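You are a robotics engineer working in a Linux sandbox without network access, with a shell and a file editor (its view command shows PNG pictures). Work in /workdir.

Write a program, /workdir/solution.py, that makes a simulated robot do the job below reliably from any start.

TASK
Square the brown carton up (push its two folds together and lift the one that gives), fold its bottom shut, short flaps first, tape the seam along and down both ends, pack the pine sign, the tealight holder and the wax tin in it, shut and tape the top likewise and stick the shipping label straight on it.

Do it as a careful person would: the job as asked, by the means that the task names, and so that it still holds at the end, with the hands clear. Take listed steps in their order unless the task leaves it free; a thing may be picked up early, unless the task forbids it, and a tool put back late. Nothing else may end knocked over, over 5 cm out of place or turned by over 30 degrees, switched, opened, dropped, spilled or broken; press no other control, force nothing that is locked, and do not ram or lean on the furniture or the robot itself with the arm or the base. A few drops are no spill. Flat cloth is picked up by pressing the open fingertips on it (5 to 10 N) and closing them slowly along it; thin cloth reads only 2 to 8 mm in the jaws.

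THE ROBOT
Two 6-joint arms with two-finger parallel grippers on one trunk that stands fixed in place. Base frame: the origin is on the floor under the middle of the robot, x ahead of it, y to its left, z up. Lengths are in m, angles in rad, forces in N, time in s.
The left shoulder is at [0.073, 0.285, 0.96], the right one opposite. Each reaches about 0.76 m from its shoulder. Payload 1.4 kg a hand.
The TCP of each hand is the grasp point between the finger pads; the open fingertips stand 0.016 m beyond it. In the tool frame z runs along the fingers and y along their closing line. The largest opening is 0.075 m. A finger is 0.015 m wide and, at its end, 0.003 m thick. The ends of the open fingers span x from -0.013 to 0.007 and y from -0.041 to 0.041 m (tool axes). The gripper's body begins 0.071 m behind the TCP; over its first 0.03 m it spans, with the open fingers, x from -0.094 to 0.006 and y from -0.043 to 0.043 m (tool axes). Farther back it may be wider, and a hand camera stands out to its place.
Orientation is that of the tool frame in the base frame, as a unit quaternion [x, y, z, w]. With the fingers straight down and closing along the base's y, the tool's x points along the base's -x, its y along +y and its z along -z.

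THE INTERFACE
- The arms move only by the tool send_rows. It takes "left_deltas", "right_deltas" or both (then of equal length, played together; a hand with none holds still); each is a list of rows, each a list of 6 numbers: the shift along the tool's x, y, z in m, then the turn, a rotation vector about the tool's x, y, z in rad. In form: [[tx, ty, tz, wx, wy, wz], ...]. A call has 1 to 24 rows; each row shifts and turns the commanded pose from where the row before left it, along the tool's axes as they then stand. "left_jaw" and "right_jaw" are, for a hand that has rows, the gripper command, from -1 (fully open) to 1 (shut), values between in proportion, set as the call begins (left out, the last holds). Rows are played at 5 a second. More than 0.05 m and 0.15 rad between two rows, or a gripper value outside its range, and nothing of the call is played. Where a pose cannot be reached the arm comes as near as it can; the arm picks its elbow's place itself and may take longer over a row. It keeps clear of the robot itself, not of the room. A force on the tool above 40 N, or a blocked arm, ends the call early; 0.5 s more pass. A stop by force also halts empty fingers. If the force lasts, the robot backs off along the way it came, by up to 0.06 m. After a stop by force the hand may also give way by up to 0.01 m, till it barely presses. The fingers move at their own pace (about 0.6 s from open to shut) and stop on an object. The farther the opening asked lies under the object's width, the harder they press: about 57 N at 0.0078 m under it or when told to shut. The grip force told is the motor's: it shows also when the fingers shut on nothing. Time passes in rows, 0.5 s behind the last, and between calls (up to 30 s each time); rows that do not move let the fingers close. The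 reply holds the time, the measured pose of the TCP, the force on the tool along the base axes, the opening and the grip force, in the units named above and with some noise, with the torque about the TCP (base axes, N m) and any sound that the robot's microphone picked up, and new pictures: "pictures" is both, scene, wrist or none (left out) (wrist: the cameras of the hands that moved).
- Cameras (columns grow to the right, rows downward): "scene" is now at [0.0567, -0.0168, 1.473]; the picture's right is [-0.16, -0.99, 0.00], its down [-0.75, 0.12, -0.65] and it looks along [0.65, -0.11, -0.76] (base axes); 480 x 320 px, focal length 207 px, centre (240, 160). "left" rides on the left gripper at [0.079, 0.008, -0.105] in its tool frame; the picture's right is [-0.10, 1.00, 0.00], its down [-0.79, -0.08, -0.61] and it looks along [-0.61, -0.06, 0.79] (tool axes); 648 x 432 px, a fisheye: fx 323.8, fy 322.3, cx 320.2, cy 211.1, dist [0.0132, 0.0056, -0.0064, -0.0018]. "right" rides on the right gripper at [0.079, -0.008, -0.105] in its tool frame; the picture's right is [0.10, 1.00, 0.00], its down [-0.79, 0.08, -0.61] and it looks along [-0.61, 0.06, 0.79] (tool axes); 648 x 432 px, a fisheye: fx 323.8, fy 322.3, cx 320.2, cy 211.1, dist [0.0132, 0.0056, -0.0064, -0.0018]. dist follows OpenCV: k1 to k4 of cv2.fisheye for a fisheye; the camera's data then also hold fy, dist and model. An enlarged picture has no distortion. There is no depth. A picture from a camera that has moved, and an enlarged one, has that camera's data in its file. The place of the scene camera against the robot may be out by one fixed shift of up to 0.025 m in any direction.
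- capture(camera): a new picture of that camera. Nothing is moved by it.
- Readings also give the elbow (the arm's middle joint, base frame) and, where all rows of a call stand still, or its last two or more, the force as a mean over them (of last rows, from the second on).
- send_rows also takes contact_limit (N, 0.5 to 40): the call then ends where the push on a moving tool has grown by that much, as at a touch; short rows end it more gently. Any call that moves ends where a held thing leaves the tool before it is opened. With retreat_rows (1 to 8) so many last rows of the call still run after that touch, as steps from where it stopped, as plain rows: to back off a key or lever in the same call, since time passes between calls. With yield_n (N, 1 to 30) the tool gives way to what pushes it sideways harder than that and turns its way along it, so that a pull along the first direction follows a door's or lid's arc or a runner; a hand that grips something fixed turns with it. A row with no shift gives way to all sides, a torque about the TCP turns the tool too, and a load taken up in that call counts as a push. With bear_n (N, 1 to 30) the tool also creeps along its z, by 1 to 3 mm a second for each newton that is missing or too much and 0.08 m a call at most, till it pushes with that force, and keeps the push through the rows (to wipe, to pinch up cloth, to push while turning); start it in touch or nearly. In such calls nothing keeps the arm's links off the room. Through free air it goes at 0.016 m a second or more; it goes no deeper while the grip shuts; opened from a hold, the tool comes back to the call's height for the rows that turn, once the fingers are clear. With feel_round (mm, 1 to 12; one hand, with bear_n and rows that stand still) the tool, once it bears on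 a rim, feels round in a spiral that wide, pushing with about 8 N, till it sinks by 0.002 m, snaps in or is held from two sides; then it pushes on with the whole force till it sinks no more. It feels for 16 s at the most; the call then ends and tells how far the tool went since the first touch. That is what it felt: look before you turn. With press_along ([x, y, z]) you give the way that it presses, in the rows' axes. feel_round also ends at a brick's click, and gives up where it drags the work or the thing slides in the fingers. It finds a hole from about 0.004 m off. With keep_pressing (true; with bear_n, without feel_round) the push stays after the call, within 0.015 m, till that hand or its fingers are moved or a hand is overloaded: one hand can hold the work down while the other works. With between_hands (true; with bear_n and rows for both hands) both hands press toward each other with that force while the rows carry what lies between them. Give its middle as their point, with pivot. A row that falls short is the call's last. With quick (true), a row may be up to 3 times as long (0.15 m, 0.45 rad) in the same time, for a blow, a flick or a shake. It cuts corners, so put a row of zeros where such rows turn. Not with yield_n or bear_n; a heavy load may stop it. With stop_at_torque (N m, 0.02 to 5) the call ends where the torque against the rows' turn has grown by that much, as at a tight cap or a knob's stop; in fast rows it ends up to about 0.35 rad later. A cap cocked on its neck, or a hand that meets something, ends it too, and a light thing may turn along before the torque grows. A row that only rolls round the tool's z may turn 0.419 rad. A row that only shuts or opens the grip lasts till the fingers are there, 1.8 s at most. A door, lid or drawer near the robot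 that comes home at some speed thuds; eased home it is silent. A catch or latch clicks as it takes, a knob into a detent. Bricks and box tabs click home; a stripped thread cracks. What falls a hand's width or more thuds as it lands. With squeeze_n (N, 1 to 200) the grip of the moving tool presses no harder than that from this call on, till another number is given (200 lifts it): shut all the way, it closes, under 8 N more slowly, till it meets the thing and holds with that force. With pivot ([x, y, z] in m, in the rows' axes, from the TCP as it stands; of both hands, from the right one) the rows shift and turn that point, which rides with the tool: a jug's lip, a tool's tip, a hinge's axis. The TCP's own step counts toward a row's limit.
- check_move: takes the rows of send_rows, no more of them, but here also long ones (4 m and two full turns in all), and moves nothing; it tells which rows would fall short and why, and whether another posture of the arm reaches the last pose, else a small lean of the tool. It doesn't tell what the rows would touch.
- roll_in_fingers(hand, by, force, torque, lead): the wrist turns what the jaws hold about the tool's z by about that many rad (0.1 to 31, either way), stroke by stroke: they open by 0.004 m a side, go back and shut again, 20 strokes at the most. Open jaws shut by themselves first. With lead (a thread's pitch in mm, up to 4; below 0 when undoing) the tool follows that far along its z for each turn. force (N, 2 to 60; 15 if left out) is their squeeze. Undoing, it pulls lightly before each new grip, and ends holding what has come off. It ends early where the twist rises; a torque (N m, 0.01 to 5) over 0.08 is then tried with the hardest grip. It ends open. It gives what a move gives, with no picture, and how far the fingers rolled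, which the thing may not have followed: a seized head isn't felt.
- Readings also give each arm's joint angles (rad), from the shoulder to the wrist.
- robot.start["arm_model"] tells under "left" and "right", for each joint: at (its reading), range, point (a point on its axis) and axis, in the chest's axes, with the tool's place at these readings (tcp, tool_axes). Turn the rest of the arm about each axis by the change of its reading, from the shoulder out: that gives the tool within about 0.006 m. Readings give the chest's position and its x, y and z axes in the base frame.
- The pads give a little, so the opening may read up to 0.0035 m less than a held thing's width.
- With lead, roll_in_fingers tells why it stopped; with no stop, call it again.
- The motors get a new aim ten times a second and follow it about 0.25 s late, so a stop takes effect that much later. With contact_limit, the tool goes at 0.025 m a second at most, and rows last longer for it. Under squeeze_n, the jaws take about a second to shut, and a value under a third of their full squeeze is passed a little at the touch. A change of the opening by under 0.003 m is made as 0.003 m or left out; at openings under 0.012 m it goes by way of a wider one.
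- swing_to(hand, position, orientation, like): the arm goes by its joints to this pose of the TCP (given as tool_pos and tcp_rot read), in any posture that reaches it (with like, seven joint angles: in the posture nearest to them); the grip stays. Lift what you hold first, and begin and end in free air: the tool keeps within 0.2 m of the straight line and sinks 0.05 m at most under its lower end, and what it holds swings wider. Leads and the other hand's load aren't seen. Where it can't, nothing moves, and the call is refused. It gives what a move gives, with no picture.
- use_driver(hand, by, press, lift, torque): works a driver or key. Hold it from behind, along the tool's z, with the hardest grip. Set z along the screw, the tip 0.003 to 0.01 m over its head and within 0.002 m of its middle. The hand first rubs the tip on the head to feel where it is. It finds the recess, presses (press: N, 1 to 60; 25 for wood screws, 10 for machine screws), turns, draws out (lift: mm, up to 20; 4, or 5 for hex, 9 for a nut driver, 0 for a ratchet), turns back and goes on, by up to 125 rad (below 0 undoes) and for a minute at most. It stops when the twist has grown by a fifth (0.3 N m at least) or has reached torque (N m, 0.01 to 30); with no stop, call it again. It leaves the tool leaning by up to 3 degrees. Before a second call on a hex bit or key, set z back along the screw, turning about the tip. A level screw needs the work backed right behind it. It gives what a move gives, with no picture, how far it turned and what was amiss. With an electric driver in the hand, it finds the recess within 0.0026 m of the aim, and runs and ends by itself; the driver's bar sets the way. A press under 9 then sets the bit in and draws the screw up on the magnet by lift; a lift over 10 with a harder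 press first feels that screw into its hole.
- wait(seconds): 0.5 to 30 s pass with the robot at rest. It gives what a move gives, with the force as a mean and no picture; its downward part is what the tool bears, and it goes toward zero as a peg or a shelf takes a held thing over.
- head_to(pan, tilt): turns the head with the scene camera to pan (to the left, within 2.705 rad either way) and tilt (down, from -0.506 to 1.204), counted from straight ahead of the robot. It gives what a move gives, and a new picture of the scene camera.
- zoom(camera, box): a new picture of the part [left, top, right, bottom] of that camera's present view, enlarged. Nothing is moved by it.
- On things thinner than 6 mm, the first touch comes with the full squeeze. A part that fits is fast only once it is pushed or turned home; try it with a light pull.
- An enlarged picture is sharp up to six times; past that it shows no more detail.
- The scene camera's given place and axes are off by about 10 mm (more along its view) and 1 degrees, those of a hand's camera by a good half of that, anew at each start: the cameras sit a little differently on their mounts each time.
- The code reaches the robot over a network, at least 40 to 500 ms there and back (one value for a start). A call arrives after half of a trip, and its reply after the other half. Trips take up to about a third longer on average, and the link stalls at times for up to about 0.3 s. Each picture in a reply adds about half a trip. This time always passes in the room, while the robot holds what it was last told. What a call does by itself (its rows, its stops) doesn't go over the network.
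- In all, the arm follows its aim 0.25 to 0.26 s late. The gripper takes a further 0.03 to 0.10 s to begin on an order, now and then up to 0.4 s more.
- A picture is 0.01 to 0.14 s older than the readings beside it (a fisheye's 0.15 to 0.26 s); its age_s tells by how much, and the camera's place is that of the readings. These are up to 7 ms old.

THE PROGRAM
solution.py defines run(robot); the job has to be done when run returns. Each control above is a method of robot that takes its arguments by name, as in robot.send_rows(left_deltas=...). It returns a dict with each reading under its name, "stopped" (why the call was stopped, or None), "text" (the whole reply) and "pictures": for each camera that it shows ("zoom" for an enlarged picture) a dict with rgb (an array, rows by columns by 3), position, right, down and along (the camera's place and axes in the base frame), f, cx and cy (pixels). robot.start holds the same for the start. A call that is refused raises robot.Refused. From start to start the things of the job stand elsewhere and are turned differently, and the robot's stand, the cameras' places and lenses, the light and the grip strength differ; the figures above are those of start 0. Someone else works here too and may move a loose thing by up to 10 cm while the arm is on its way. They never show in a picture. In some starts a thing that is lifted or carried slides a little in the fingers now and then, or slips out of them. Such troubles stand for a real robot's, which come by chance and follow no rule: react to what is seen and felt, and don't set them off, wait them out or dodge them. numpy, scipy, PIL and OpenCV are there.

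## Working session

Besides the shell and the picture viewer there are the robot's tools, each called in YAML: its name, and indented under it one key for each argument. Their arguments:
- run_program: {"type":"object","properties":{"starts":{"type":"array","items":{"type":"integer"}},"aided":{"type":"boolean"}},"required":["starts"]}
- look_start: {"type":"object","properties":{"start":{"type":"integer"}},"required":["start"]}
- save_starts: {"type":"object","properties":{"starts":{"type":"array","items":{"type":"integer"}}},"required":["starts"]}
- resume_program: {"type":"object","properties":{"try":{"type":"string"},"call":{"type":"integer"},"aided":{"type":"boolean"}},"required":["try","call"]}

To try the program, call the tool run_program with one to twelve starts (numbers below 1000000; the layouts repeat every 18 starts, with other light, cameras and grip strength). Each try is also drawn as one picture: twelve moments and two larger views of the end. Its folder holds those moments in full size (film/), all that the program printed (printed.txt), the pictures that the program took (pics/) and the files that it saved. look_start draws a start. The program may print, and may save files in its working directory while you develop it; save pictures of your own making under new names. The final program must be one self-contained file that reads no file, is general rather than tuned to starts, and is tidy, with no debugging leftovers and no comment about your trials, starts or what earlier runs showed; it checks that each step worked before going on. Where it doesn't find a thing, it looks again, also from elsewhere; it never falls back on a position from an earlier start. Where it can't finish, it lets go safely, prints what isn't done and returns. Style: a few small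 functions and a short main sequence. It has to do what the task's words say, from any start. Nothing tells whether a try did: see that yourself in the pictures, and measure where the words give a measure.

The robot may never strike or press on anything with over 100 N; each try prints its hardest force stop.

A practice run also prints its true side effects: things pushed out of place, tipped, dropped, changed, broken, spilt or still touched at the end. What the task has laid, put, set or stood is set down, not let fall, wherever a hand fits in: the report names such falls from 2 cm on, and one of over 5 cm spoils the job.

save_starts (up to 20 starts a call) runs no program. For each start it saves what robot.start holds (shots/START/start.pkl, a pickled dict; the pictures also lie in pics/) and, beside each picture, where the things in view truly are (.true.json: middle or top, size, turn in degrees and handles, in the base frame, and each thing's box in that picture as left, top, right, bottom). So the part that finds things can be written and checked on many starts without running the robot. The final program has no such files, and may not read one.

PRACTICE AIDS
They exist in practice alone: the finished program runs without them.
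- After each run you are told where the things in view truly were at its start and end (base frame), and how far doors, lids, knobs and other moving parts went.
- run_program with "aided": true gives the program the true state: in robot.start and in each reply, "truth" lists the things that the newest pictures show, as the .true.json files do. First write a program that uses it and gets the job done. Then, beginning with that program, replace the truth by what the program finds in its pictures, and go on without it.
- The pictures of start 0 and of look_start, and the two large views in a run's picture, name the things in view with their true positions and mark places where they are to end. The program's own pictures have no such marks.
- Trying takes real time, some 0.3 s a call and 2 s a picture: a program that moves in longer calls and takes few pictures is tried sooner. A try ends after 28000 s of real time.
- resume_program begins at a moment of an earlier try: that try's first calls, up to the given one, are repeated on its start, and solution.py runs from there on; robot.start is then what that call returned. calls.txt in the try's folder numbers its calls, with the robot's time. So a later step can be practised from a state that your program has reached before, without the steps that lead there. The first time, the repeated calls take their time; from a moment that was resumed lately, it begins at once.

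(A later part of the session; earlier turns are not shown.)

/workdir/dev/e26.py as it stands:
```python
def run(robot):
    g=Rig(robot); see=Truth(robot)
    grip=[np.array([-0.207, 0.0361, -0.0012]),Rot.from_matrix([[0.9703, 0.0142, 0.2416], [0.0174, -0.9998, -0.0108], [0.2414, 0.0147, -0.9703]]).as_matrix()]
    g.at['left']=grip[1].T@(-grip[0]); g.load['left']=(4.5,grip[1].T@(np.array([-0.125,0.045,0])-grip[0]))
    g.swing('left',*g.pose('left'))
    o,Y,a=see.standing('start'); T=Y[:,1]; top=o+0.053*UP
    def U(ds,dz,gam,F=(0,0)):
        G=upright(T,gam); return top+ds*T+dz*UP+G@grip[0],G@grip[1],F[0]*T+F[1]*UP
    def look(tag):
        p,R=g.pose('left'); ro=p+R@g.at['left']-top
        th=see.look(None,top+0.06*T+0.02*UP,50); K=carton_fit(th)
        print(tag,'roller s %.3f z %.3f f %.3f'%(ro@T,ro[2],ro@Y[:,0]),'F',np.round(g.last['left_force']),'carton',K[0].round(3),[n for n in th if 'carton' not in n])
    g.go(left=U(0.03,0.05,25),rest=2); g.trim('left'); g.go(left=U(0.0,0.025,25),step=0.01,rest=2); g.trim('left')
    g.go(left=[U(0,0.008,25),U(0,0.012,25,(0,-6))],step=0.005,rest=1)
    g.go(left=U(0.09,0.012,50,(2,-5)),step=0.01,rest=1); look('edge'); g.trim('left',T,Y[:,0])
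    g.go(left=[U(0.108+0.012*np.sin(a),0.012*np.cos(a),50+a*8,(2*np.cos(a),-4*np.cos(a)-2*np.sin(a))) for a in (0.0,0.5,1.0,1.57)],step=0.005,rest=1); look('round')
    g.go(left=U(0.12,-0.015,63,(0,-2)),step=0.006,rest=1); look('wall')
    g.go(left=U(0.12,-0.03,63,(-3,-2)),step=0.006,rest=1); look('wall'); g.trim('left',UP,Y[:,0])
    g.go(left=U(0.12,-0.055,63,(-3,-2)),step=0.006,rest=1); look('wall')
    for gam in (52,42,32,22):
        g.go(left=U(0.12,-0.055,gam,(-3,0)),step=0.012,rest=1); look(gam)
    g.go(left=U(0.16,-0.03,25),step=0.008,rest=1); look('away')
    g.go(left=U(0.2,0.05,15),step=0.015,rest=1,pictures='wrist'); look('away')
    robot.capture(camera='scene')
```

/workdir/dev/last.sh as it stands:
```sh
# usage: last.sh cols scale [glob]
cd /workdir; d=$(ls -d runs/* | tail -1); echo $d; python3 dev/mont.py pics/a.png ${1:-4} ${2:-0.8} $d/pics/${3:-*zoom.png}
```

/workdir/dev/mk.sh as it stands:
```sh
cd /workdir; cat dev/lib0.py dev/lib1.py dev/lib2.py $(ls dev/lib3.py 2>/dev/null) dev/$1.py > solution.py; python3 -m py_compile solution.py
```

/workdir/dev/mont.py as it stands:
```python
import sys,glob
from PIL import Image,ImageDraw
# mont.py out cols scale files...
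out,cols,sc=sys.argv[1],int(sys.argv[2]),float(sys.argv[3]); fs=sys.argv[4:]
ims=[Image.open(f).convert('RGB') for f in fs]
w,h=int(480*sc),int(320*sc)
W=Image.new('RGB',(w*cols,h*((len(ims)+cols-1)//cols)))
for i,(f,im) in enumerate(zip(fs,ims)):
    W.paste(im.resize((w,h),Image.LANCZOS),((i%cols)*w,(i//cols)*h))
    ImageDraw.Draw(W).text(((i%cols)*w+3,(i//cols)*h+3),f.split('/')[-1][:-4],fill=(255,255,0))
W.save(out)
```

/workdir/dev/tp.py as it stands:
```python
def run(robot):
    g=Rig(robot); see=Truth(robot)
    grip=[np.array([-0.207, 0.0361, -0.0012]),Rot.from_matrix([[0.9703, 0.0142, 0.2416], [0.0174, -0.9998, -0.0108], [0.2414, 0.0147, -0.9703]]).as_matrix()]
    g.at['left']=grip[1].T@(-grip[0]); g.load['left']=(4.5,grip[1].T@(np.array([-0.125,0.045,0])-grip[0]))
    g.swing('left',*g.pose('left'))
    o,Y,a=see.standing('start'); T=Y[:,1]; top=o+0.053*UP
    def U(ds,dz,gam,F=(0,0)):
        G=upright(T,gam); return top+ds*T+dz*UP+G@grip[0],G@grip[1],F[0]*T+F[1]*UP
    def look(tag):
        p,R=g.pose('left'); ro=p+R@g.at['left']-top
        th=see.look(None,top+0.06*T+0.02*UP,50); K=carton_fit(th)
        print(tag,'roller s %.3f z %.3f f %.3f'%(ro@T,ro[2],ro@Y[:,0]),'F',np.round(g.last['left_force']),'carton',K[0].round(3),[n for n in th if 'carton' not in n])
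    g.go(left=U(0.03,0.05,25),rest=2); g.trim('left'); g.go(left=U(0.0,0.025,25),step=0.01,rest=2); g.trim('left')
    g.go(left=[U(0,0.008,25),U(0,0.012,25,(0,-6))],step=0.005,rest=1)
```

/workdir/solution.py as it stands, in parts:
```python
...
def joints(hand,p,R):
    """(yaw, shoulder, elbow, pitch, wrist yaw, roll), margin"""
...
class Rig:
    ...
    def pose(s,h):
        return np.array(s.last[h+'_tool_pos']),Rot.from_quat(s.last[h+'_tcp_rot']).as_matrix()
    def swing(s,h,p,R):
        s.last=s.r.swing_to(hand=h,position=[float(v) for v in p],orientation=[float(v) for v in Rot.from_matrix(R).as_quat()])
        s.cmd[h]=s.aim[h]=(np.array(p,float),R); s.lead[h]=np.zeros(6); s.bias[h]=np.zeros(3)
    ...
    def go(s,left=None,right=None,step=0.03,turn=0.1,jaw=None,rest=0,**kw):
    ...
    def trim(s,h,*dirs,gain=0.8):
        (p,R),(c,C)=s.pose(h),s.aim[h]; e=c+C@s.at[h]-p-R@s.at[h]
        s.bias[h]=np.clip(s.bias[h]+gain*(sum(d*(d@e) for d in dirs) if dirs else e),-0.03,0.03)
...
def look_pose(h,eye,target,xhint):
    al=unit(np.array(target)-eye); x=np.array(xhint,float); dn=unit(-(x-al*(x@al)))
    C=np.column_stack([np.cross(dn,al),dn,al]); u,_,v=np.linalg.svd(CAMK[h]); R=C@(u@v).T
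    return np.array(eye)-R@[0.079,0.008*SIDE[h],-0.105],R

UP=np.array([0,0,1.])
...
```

resume_program:
  try: "054_start1"
  call: 264
  aided: true

```text
start 1: the program ran to its end; ended at 409 s after 29 calls; force stops 0; side effects: tape gun is still touched; order carton back bottom is still touched; order carton front bottom is still touched; picture: runs/057_start1/film.png
truly, at the start (base frame, m): pine sign middle [0.591, -0.479, 0.764], turned -143.0 degrees; brown carton inside top [0.385, 0.045, 0.818], turned -90.0 degrees; tealight holder middle [0.481, -0.409, 0.775], turned -149.0 degrees; wax tin middle [0.562, -0.354, 0.769], turned -145.0 degrees; shipping label middle [0.505, 0.407, 0.83], turned -90.0 degrees; brown carton left bottom flap middle [0.345, 0.075, 0.748], turned to 0.0 degrees (shut 90.0, open 0.0); brown carton front bottom flap middle [0.341, 0.045, 0.742], turned to 0.0 degrees (shut 90.0, open 0.0); brown carton left wall middle [0.43, 0.075, 0.748], turned to 2.0 degrees (shut 90.0, open 0.0); red tape gun middle [0.434, 0.267, 0.784], turned 0.0 degrees; brown carton left top flap middle [0.515, 0.075, 0.748], turned to 0.0 degrees (shut 90.0, open 0.0); brown carton back bottom flap middle [0.341, -0.105, 0.751], turned to 0.0 degrees (shut 90.0, open 0.0); brown carton front top flap middle [0.519, 0.045, 0.742], turned to 0.0 degrees (shut 90.0, open 0.0); brown carton back wall middle [0.43, -0.105, 0.751], turned to 178.0 degrees (shut 90.0, open 0.0); brown carton right bottom flap middle [0.345, -0.135, 0.744], turned to -0.0 degrees (shut 90.0, open 0.0); black work board middle [0.44, 0.335, 0.747], turned -90.0 degrees; brown carton right wall middle [0.43, -0.135, 0.744], turned to 2.0 degrees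 (shut 90.0, open 0.0)
truly, at the end (base frame, m): brown carton middle [0.317, 0.009, 0.868], turned -96.0 degrees; brown carton inside top [0.393, 0.0, 0.913], turned -96.0 degrees; tealight holder middle [0.481, -0.409, 0.775], turned -149.0 degrees; wax tin middle [0.562, -0.354, 0.769], turned -145.0 degrees; shipping label middle [0.505, 0.407, 0.83], turned -90.0 degrees; brown carton right bottom flap middle [0.387, -0.072, 0.909], turned to 97.2 degrees (shut 90.0, open 0.0); brown carton right wall middle [0.381, -0.109, 0.866], turned to 87.4 degrees (shut 90.0, open 0.0); red tape gun middle [0.413, 0.169, 1.133], turned -94.0 degrees; brown carton front bottom flap middle [0.355, 0.004, 0.919], turned to 90.3 degrees (shut 90.0, open 0.0); brown carton back bottom flap middle [0.431, -0.011, 0.918], turned to 90.5 degrees (shut 90.0, open 0.0); brown carton back wall middle [0.469, -0.014, 0.868], turned to 92.6 degrees (shut 90.0, open 0.0); brown carton left bottom flap middle [0.398, 0.065, 0.913], turned to 94.0 degrees (shut 90.0, open 0.0); brown carton right top flap middle [0.381, -0.108, 0.781], turned to -0.0 degrees (shut 90.0, open 0.0); brown carton front top flap middle [0.319, 0.01, 0.779], turned to 3.5 degrees (shut 90.0, open 0.0); brown carton back top flap middle [0.468, -0.013, 0.779], turned to 0.9 degrees (shut 90.0, open 0.0); brown carton left wall middle [0.404, 0.103, 0.87], turned to 87.4 degrees (shut 90.0, open 0.0)
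truly, parts that move: brown carton left bottom flap turns from 90 (shut) to 0 (open) degrees: 0 at the start, 0 to 94 on the way, 94 at the end; brown carton front bottom flap turns from 90 (shut) to 0 (open) degrees: 0 at the start, 0 to 90.4 on the way, 90.3 at the end; brown carton left wall turns from 90 (shut) to 0 (open) degrees: 2 at the start, 2 to 87.4 on the way, 87.4 at the end; brown carton left top flap turns from 90 (shut) to 0 (open) degrees: 0 at the start, 0 to 0 on the way, 0 at the end; brown carton back bottom flap turns from 90 (shut) to 0 (open) degrees: 0 at the start, 0 to 90.5 on the way, 90.5 at the end; brown carton front top flap turns from 90 (shut) to 0 (open) degrees: 0 at the start, 0 to 4.3 on the way, 3.5 at the end; brown carton back wall turns from 90 (shut) to 0 (open) degrees: 178 at the start, 92.6 to 178 on the way, 92.6 at the end; brown carton right bottom flap turns from 90 (shut) to 0 (open) degrees: -0 at the start, -0 to 97.2 on the way, 97.2 at the end
   TRUE start o [ 0.393 -0.001  0.867] H [ 0.    0.01 -1.  ] L [0.11 0.99 0.01] a 87.5 bb=90 fb=90 ft=4 lb=94 rb=97
TEXT ['heard: rip']
TEXT ['heard: rip, rip, rip']
edge roller s 0.118 z -0.031 f -0.007 F [ 1. -1. -1.] carton [ 0.393 -0.     0.866] ['pine sign', 'tealight holder', 'wax tin', 'shipping label', 'red tape gun']
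TEXT ['heard: rip, snap']
round roller s 0.115 z -0.025 f 0.008 F [ 1. -1.  1.] carton [ 0.393 -0.     0.866] ['pine sign', 'tealight holder', 'wax tin', 'shipping label', 'red tape gun']
wall roller s 0.113 z -0.038 f 0.007 F [-1.  0.  2.] carton [ 0.392 -0.     0.866] ['pine sign', 'tealight holder', 'wax tin', 'shipping label', 'red tape gun']
TEXT ['heard: rip']
wall roller s 0.112 z -0.050 f 0.008 F [-0.  3.  2.] carton [ 0.392 -0.001  0.866] ['pine sign', 'tealight holder', 'wax tin', 'shipping label', 'red tape gun']
wall roller s 0.111 z -0.058 f 0.003 F [1. 2. 2.] carton [ 0.392 -0.001  0.867] ['pine sign', 'tealight holder', 'wax tin', 'shipping label', 'red tape gun']
52 roller s 0.111 z -0.047 f 0.006 F [  1.   7. -10.] carton [ 0.392 -0.001  0.867] ['pine sign', 'tealight holder', 'wax tin', 'shipping label', 'red tape gun']
TEXT ['heard: snap']
42 roller s 0.110 z -0.044 f 0.009 F [  3.   6. -10.] carton [ 0.392 -0.002  0.868] ['pine sign', 'tealight holder', 'wax tin', 'shipping label', 'red tape gun']
32 roller s 0.114 z -0.039 f 0.011 F [ 2.  6. -8.] carton [ 0.393 -0.003  0.868] ['pine sign', 'tealight holder', 'wax tin', 'shipping label', 'red tape gun']
22 roller s 0.117 z -0.038 f 0.011 F [-3. 11. -8.] carton [ 0.393 -0.003  0.868] ['pine sign', 'tealight holder', 'wax tin', 'shipping label', 'red tape gun']
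away roller s 0.142 z -0.021 f 0.002 F [  1.  -2. -10.] carton [ 0.393 -0.003  0.868] ['pine sign', 'tealight holder', 'wax tin', 'shipping label', 'red tape gun']
away roller s 0.182 z 0.064 f 0.004 F [ -3.   3. -11.] carton [ 0.393 -0.003  0.868] ['tealight holder', 'wax tin', 'shipping label', 'red tape gun']
```

```bash
cd /workdir; sh dev/last.sh 4 0.7 '*[m].png'
```

```text
runs/057_start1
```

View /workdir/pics/a.png

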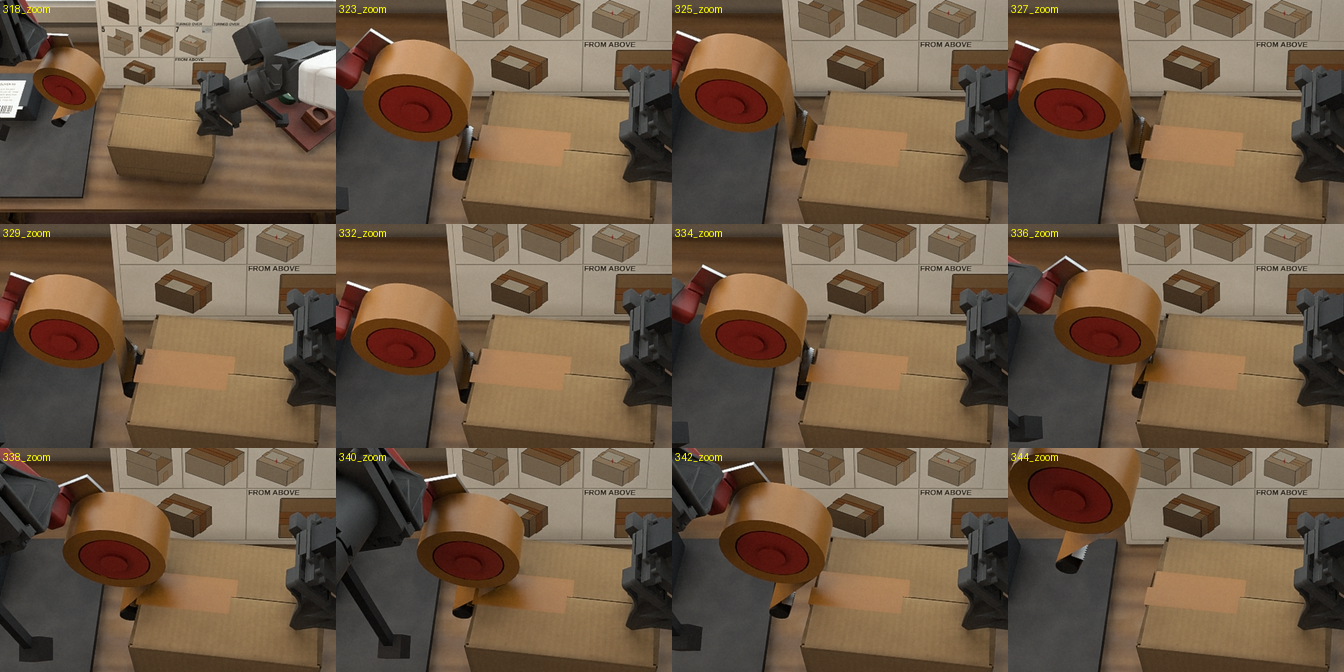

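```bash
cd /workdir; python3 - <<'EOF'
s=open('dev/tp.py').read().replace("[-0.207, 0.0361, -0.0012]","[-0.208, 0.027, -0.0012]").replace(",[n for n in th if 'carton' not in n]",",K[1][:,1].round(2),[round(t['now']) for n,t in th.items() if 'bottom' in n and ('front' in n or 'back' in n)]").replace("top+0.06*T+0.02*UP,50","top+0.02*UP,70")
open('dev/tp.py','w').write(s)
open('dev/e26.py','w').write(s+"""    g.go(left=U(0.06,0.012,25,(0,-6)),step=0.01,rest=1); look('tack')
    g.go(left=[U(0.06,0.012,25),U(0.06,0.05,25)],step=0.01,rest=1); look('up 4')
    g.go(left=U(0.06,0.08,25),step=0.01,rest=1); look('up 7')
    g.go(left=U(0.08,0.11,25),step=0.01,rest=1); look('up 10')
    p,R=g.pose('right'); g.go(right=[(p+0.05*UP,R),(p+0.08*UP-0.1*T,R)],step=0.012,rest=2); look('right off')
    g.swing('right',*look_pose('right',top+[0.05,-0.36,0.06],top-0.1*T-0.04*UP,[1,0,0]))
    g.go(left=[U(-0.14,0.06,0),U(-0.14,-0.05,0)],step=0.02,rest=2); g.trim('left'); g.go(left=U(-0.135,-0.05,0),rest=2); look('beside')
    g.go(left=U(-0.115,-0.05,0),step=0.004,rest=1); look('touch'); robot.capture(camera='right')
    for k in (1,2,3):
        g.go(left=U(-0.115+0.006*k,-0.05+0.015*k,0),step=0.004,rest=0); look('climb'); robot.capture(camera='right')
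    g.go(left=U(-0.13,0.03,0),step=0.01,rest=1); look('off'); robot.capture(camera='right')
""")
EOF
sh dev/mk.sh e26; python3 - <<'EOF'
exec(open('/workdir/solution.py').read())
top=np.array([0.393,0,0.92]);T=np.array([0.11,0.99,0])
for xh in ([1,0,0],[-1,0,0],[0,0,-1],[0,0,1]):
  for eye in ([0.05,-0.36,0.06],[0.1,-0.33,0.06],[-0.08,-0.36,0.0]):
    p,R=look_pose('right',top+eye,top-0.1*T-0.04*UP,xh); print(xh,eye,p,joints('right',p,R))
EOF
```

```text
[1, 0, 0] [0.05, -0.36, 0.06] [ 0.4162 -0.2397  0.9337] (array([-0.2429,  0.0472,  2.541 , -0.0278,  1.1728, -2.5854]), np.float64(-0.5263713740787557))
[1, 0, 0] [0.1, -0.33, 0.06] [ 0.4411 -0.219   0.9318] (array([-0.1843,  0.2503,  2.1837,  0.5221,  1.1668, -2.944 ]), np.float64(-0.8850219117680433))
[1, 0, 0] [-0.08, -0.36, 0.0] [ 0.3476 -0.2345  0.9006] (array([ 0.0003,  1.119 ,  3.1897, -2.6206,  0.6484, -1.6628]), np.float64(-1.0845828241309743))
[-1, 0, 0] [0.05, -0.36, 0.06] [ 0.4136 -0.2401  0.9342] (array([-0.02  ,  1.5401,  0.2402,  2.6453,  0.6252, -1.0147]), np.float64(-1.1092985404824223))
[-1, 0, 0] [0.1, -0.33, 0.06] [ 0.4387 -0.2199  0.9325] (array([ 0.0746,  1.5694,  0.2402,  2.6822,  0.5269, -0.9954]), np.float64(-1.1462187881680723))
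[-1, 0, 0] [-0.08, -0.36, 0.0] [ 0.345  -0.2338  0.9008] (array([-0.1742,  1.1214,  1.2751,  2.0657,  0.976 , -1.2026]), np.float64(-0.529667094061467))
[0, 0, -1] [0.05, -0.36, 0.06] [ 0.4149 -0.2404  0.9328] (array([ 0.0307,  0.4279,  1.5013,  1.3354,  0.5439, -1.7045]), np.float64(0.20056887843198346))
[0, 0, -1] [0.1, -0.33, 0.06] [ 0.4399 -0.22    0.9309] (array([ 0.0951,  0.6029,  1.2441,  1.5002,  0.5044, -1.8772]), np.float64(0.03582761066604245))
[0, 0, -1] [-0.08, -0.36, 0.0] [ 0.3461 -0.2343  0.8994] (array([-0.0606,  0.019 ,  2.207 ,  0.7295,  0.7478, -1.2003]), np.float64(0.7881815361318265))
[0, 0, 1] [0.05, -0.36, 0.06] [ 0.415  -0.2394  0.9352] (array([-0.2115,  1.4674,  1.1758, -3.5857,  1.0433, -0.4606]), np.float64(-2.0496548232048086))
[0, 0, 1] [0.1, -0.33, 0.06] [ 0.4398 -0.219   0.9334] (array([-0.1212,  1.7252,  0.5382, -3.335 ,  0.9418, -0.3152]), np.float64(-1.799049585181518))
[0, 0, 1] [-0.08, -0.36, 0.0] [ 0.3465 -0.234   0.902 ] (array([-0.2059,  1.5756,  1.9456, -3.4263,  1.0579, -1.5794]), np.float64(-1.8903065220875859))
```

```bash
cd /workdir; ls dev; cat dev/lib0.py dev/lib1.py
```

```text
e1.py
e10.py
e11.py
e12.py
e13.py
e14.py
e15.py
e16.py
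e17.py
e18.py
e19.py
e2.py
e20.py
e21.py
e22.py
e23.py
e24.py
e25.py
e26.py
e3.py
e4.py
e5.py
e6.py
e7.py
e8.py
e9.py
fitj.py
kin.py
last.sh
lay.py
lib0.py
lib1.py
lib2.py
lib3.py
mk.sh
mont.py
ortho.py
p.sh
s1.py
s2.py
tp.py
import numpy as np
from scipy.spatial.transform import Rotation as Rot
np.set_printoptions(precision=4,suppress=True,linewidth=160)
SIDE={'left':1.0,'right':-1.0}
def unit(v):
    v=np.asarray(v,float); return v/np.linalg.norm(v)
def frame(z,x):
    z=unit(z); x=np.asarray(x,float); x=unit(x-z*(x@z))
    return np.column_stack([x,np.cross(z,x),z])
def rot(axis,deg): return Rot.from_rotvec(unit(axis)*np.radians(deg)).as_matrix()
def joints(hand,p,R):
    """(yaw, shoulder, elbow, pitch, wrist yaw, roll), margin"""
    w=p-0.1662*R[:,2]-0.044*R[:,0]-np.array([0.06,0.3*SIDE[hand],0.96])
    yaw=np.arctan2(w[1],w[0]); Rz=rot([0,0,1],np.degrees(yaw)); Rl=Rz.T@R
    z=Rl[:,2]; side=np.arcsin(np.clip(z[1],-1,1)); pitch=np.arctan2(-z[2],z[0])
    r=np.hypot(w[0],w[1])-0.02-0.074*np.cos(pitch); h=w[2]+0.074*np.sin(pitch)
    a,b=0.264,np.hypot(0.245,0.06); d=np.hypot(r,h)
    c=(a*a+d*d-b*b)/(2*a*d); up=np.arctan2(h,r)+np.arccos(np.clip(c,-1,1))
    fore=np.arctan2(h-a*np.sin(up),r-a*np.cos(up))-np.arctan2(0.06,0.245)
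    q2=np.pi/2-up; q3=-fore-q2+np.pi/2; q4=pitch+fore
    x0=np.array([-np.sin(pitch),0,-np.cos(pitch)]); y0=np.cross(z,x0)
    roll=np.arctan2(Rl[:,0]@y0,Rl[:,0]@x0)
    q=np.array([yaw,q2,q3,q4,side,roll])
    m=min((a+b-d)*10,2.5-abs(yaw),q2+1.536,2.059-q2,q3-0.035,3.054-q3,1.536-abs(q4),1.536-abs(side),2.059-abs(roll))
    return q,m
DOWN=frame([0,0,-1],[-1,0,0])
def tool_pose(hand,q):
    yaw,q2,q3,q4,side,roll=q
    fore=np.pi/2-q2-q3; pitch=q4-fore
    r=0.02+0.264*np.sin(q2)+0.245*np.cos(fore)-0.06*np.sin(fore)+0.074*np.cos(pitch)
    h=0.264*np.cos(q2)+0.245*np.sin(fore)+0.06*np.cos(fore)-0.074*np.sin(pitch)
    z=np.array([np.cos(pitch)*np.cos(side),np.sin(side),-np.sin(pitch)*np.cos(side)])
    x0=np.array([-np.sin(pitch),0,-np.cos(pitch)]); x=x0*np.cos(roll)+np.cross(z,x0)*np.sin(roll)
    Rz=rot([0,0,1],np.degrees(yaw)); R=Rz@frame(z,x)
    return np.array([0.06,0.3*SIDE[hand],0.96])+Rz@[r,0,h]+R@[0.044,0,0.1662],R
DRAG=np.array([0.005,0.016,0.019,0.02,0.018,0.013])
STIFF=np.array([80,80,80,10,10,10.])
def jacobian(h,q,at=(0,0,0)):
    p,R=tool_pose(h,q); J=np.zeros((3,6))
    for i in range(6):
        p1,R1=tool_pose(h,q+1e-4*np.eye(6)[i]); J[:,i]=(p1+R1@at-p-R@at)/1e-4
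    return J
class Rig:
    def __init__(s,robot):
        s.r=robot; s.last=robot.start; s.cmd={h:s.pose(h) for h in SIDE}; s.aim=dict(s.cmd); s.lead={h:np.zeros(6) for h in SIDE}
        s.log=[]; s.bias={h:np.zeros(3) for h in SIDE}; s.load={h:None for h in SIDE}; s.push={h:np.zeros(3) for h in SIDE}; s.at={h:np.array([-0.003,0,0.014]) for h in SIDE}
    def pose(s,h):
        return np.array(s.last[h+'_tool_pos']),Rot.from_quat(s.last[h+'_tcp_rot']).as_matrix()
    def swing(s,h,p,R):
        s.last=s.r.swing_to(hand=h,position=[float(v) for v in p],orientation=[float(v) for v in Rot.from_matrix(R).as_quat()])
        s.cmd[h]=s.aim[h]=(np.array(p,float),R); s.lead[h]=np.zeros(6); s.bias[h]=np.zeros(3)
    def rows(s,h,way,n):
        out=[]; p,R=s.aim[h]; cp,cR=s.cmd[h]; q=joints(h,p,R)[0]; lead=s.lead[h]; F=s.push[h]
        for (p1,R1,*F1),k in zip(way,n):
            w=Rot.from_matrix(R.T@R1).as_rotvec(); p0,R0,F0=p,R,F; F1=np.array(F1[0],float) if F1 else np.zeros(3)
            for i in range(1,k+1):
                p=p0+(p1-p0)*i/k; R=R0@Rot.from_rotvec(w*i/k).as_matrix()
                qn,m=joints(h,p,R)
                if m<0 and i==k: print('OUT OF REACH',h,p.round(2),qn.round(1),round(m,2))
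                lead=np.clip(lead+8*(qn-q),-DRAG,DRAG); q=qn
                F=F0+(F1-F0)*i/k
                pn,Rn=tool_pose(h,q+lead+(jacobian(h,q,s.at[h]).T@F/STIFF if F.any() else 0)+(jacobian(h,q,s.load[h][1])[2]*s.load[h][0]/STIFF if s.load[h] else 0))
                pn=pn+s.bias[h]; d=cR.T@(pn-cp); t=Rot.from_matrix(cR.T@Rn).as_rotvec()
                f=min(1,0.049/max(np.linalg.norm(d),1e-9),0.148/max(np.linalg.norm(t),1e-9))
                cp,cR=cp+cR@d*f,cR@Rot.from_rotvec(t*f).as_matrix()
                out.append(([*(d*f),*(t*f)],(cp,cR),(p,R),lead,F))
        return out
    def go(s,left=None,right=None,step=0.03,turn=0.1,jaw=None,rest=0,**kw):
        ways={h:(w if isinstance(w,list) else [w]) for h,w in(('left',left),('right',right)) if w is not None}
        n=[]
        for i in range(len(next(iter(ways.values())))):
            k=1
            for h,w in ways.items():
                a=w[i-1] if i else s.aim[h]
                k=max(k,np.linalg.norm(np.array(w[i][0])-a[0])/step,Rot.from_matrix(a[1].T@w[i][1]).magnitude()/turn,np.linalg.norm((np.array(w[i][2]) if len(w[i])>2 else 0)-(s.push[h] if not i else np.array(a[2]) if len(a)>2 else np.zeros(3)))/2.5)
            n.append(int(np.ceil(k-1e-6)))
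        rows={h:s.rows(h,[(np.array(p,float),*R) for p,*R in w],n) for h,w in ways.items()}
        for h in rows: rows[h]+=[([0]*6,*rows[h][-1][1:])]*rest
        N=sum(n)+rest; pics=kw.pop('pictures',None)
        for i in range(0,N,24):
            a={h+'_deltas':[[float(v) for v in r[0]] for r in rows[h][i:i+24]] for h in rows}
            if jaw is not None: a.update({h+'_jaw':(jaw[h] if isinstance(jaw,dict) else jaw) for h in rows if not isinstance(jaw,dict) or h in jaw})
            if pics and i+24>=N: a['pictures']=pics
            s.last=s.r.send_rows(**a,**kw)
            for h in rows: _,s.cmd[h],s.aim[h],s.lead[h],s.push[h]=rows[h][i:i+24][-1]
            s.log.append({h:(s.cmd[h],s.aim[h],s.pose(h),s.last[h+'_force'],s.last[h+'_ft_torque']) for h in SIDE})
            extra=[l for l in s.last['text'].split('\n') if not l.startswith(('time','left_','right_','chest','head','left joints','right joints','stops so far','stopped in'))]
            if extra: print('TEXT',extra)
            if s.last['stopped']:
                print('STOP',s.last['stopped'][:90])
                for h in rows: s.cmd[h]=s.aim[h]=s.pose(h); s.lead[h]=np.zeros(6); s.push[h]=np.zeros(3)
                break
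        return s.last
    def trim(s,h,*dirs,gain=0.8):
        (p,R),(c,C)=s.pose(h),s.aim[h]; e=c+C@s.at[h]-p-R@s.at[h]
        s.bias[h]=np.clip(s.bias[h]+gain*(sum(d*(d@e) for d in dirs) if dirs else e),-0.03,0.03)
    def end(s,h):
        p,R=s.pose(h); return p+R@[-0.003,0,0.016]
    def show(s,h,tag=''):
        p,R=s.pose(h); c,C=s.aim[h]
        print(tag,h[0],'t',s.last['time'],'pos',p.round(3),'err',np.round((p-c)*1000).astype(int),np.round(np.degrees(Rot.from_matrix(R@C.T).as_rotvec()),1),'F',np.round(s.last[h+'_force']).astype(int),'gap',s.last[h+'_finger_gap'])
def tip(p,R,at=(-0.003,0,0.016)):
    return np.array(p,float)-R@np.array(at),R
def project(pic,P):
    d=np.asarray(P,float)-pic['position']; x,y,z=d@pic['right'],d@pic['down'],d@pic['along']
    if pic.get('model')=='fisheye':
        r=np.hypot(x,y); t=np.arctan2(r,z); k=pic['dist']
        g=t*(1+k[0]*t**2+k[1]*t**4+k[2]*t**6+k[3]*t**8)/np.maximum(r,1e-9)
        return np.stack([pic['cx']+pic['f']*g*x,pic['cy']+pic['fy']*g*y],-1)
    return np.stack([pic['cx']+pic['f']*x/z,pic['cy']+pic.get('fy',pic['f'])*y/z],-1)
def zoom(robot,cam,pic,pt,half):
    u,v=project(pic,pt); H,W=pic['rgb'].shape[:2]
    u=np.clip(u,half*1.5,W-half*1.5); v=np.clip(v,half,H-half)
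    return robot.zoom(camera=cam,box=[int(u-half*1.5),int(v-half),int(u+half*1.5),int(v+half)])
def tell(r,tag=''):
    out=[]
    for t in r.get('truth',[]):
        n=t['name']
        if n.startswith('brown carton') and 'now' in t: out.append('%s=%.1f'%(''.join(w[0] for w in n.split()[2:]),t['now']))
        if n=='brown carton inside': out.insert(0,'in%s y%d'%(t['top'],t['yaw']))
    print('   TRUE',tag,' '.join(sorted(o for o in out if not o.endswith(('=0.0','=-0.0','=0.1','=0.2','=-0.1')))))
CAMK={'left':np.column_stack([[-0.10,1,0],[-0.79,-0.08,-0.61],[-0.61,-0.06,0.79]]),'right':np.column_stack([[0.10,1,0],[-0.79,0.08,-0.61],[-0.61,0.06,0.79]])}
def look_pose(h,eye,target,xhint):
    al=unit(np.array(target)-eye); x=np.array(xhint,float); dn=unit(-(x-al*(x@al)))
    C=np.column_stack([np.cross(dn,al),dn,al]); u,_,v=np.linalg.svd(CAMK[h]); R=C@(u@v).T
    return np.array(eye)-R@[0.079,0.008*SIDE[h],-0.105],R

UP=np.array([0,0,1.])
def heading(deg): return np.array([np.cos(np.radians(deg)),np.sin(np.radians(deg)),0])
def gun_tcp(roller,G,beta,rev,L):
    n,t,a=G[:,0],-G[:,1],G[:,2]; b=np.radians(beta)
    z=np.cos(b)*n-np.sin(b)*a; y=t if rev else -t
    return roller-L*n-0.0335*t+0.002*z,np.column_stack([np.cross(y,z),y,z])
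def upright(T,gam):
    g=np.radians(gam); n=-np.cos(g)*UP-np.sin(g)*T; t=np.cos(g)*T-np.sin(g)*UP
    return np.column_stack([n,-t,np.cross(t,n)])
def gun_true(t,G0):
    from scipy.optimize import least_squares
    c=np.array(t['centre']); d=np.array(t['handles'][0])-c
    def f(w):
        G=Rot.from_rotvec(w).as_matrix()@G0; n=G[:,0]
        return [*((G@[-0.0935,-0.017,0]-d)/0.0005),(np.degrees(np.arccos(G[2,2]))-t['tilt'])/0.3,*(0.02*w),((np.degrees(np.arctan2(n[1],n[0]))-t['yaw']+180)%360-180)/0.5]
    G=Rot.from_rotvec(least_squares(f,np.zeros(3)).x).as_matrix()@G0
    return c+G@[0.1415,-0.0505,0],G
```

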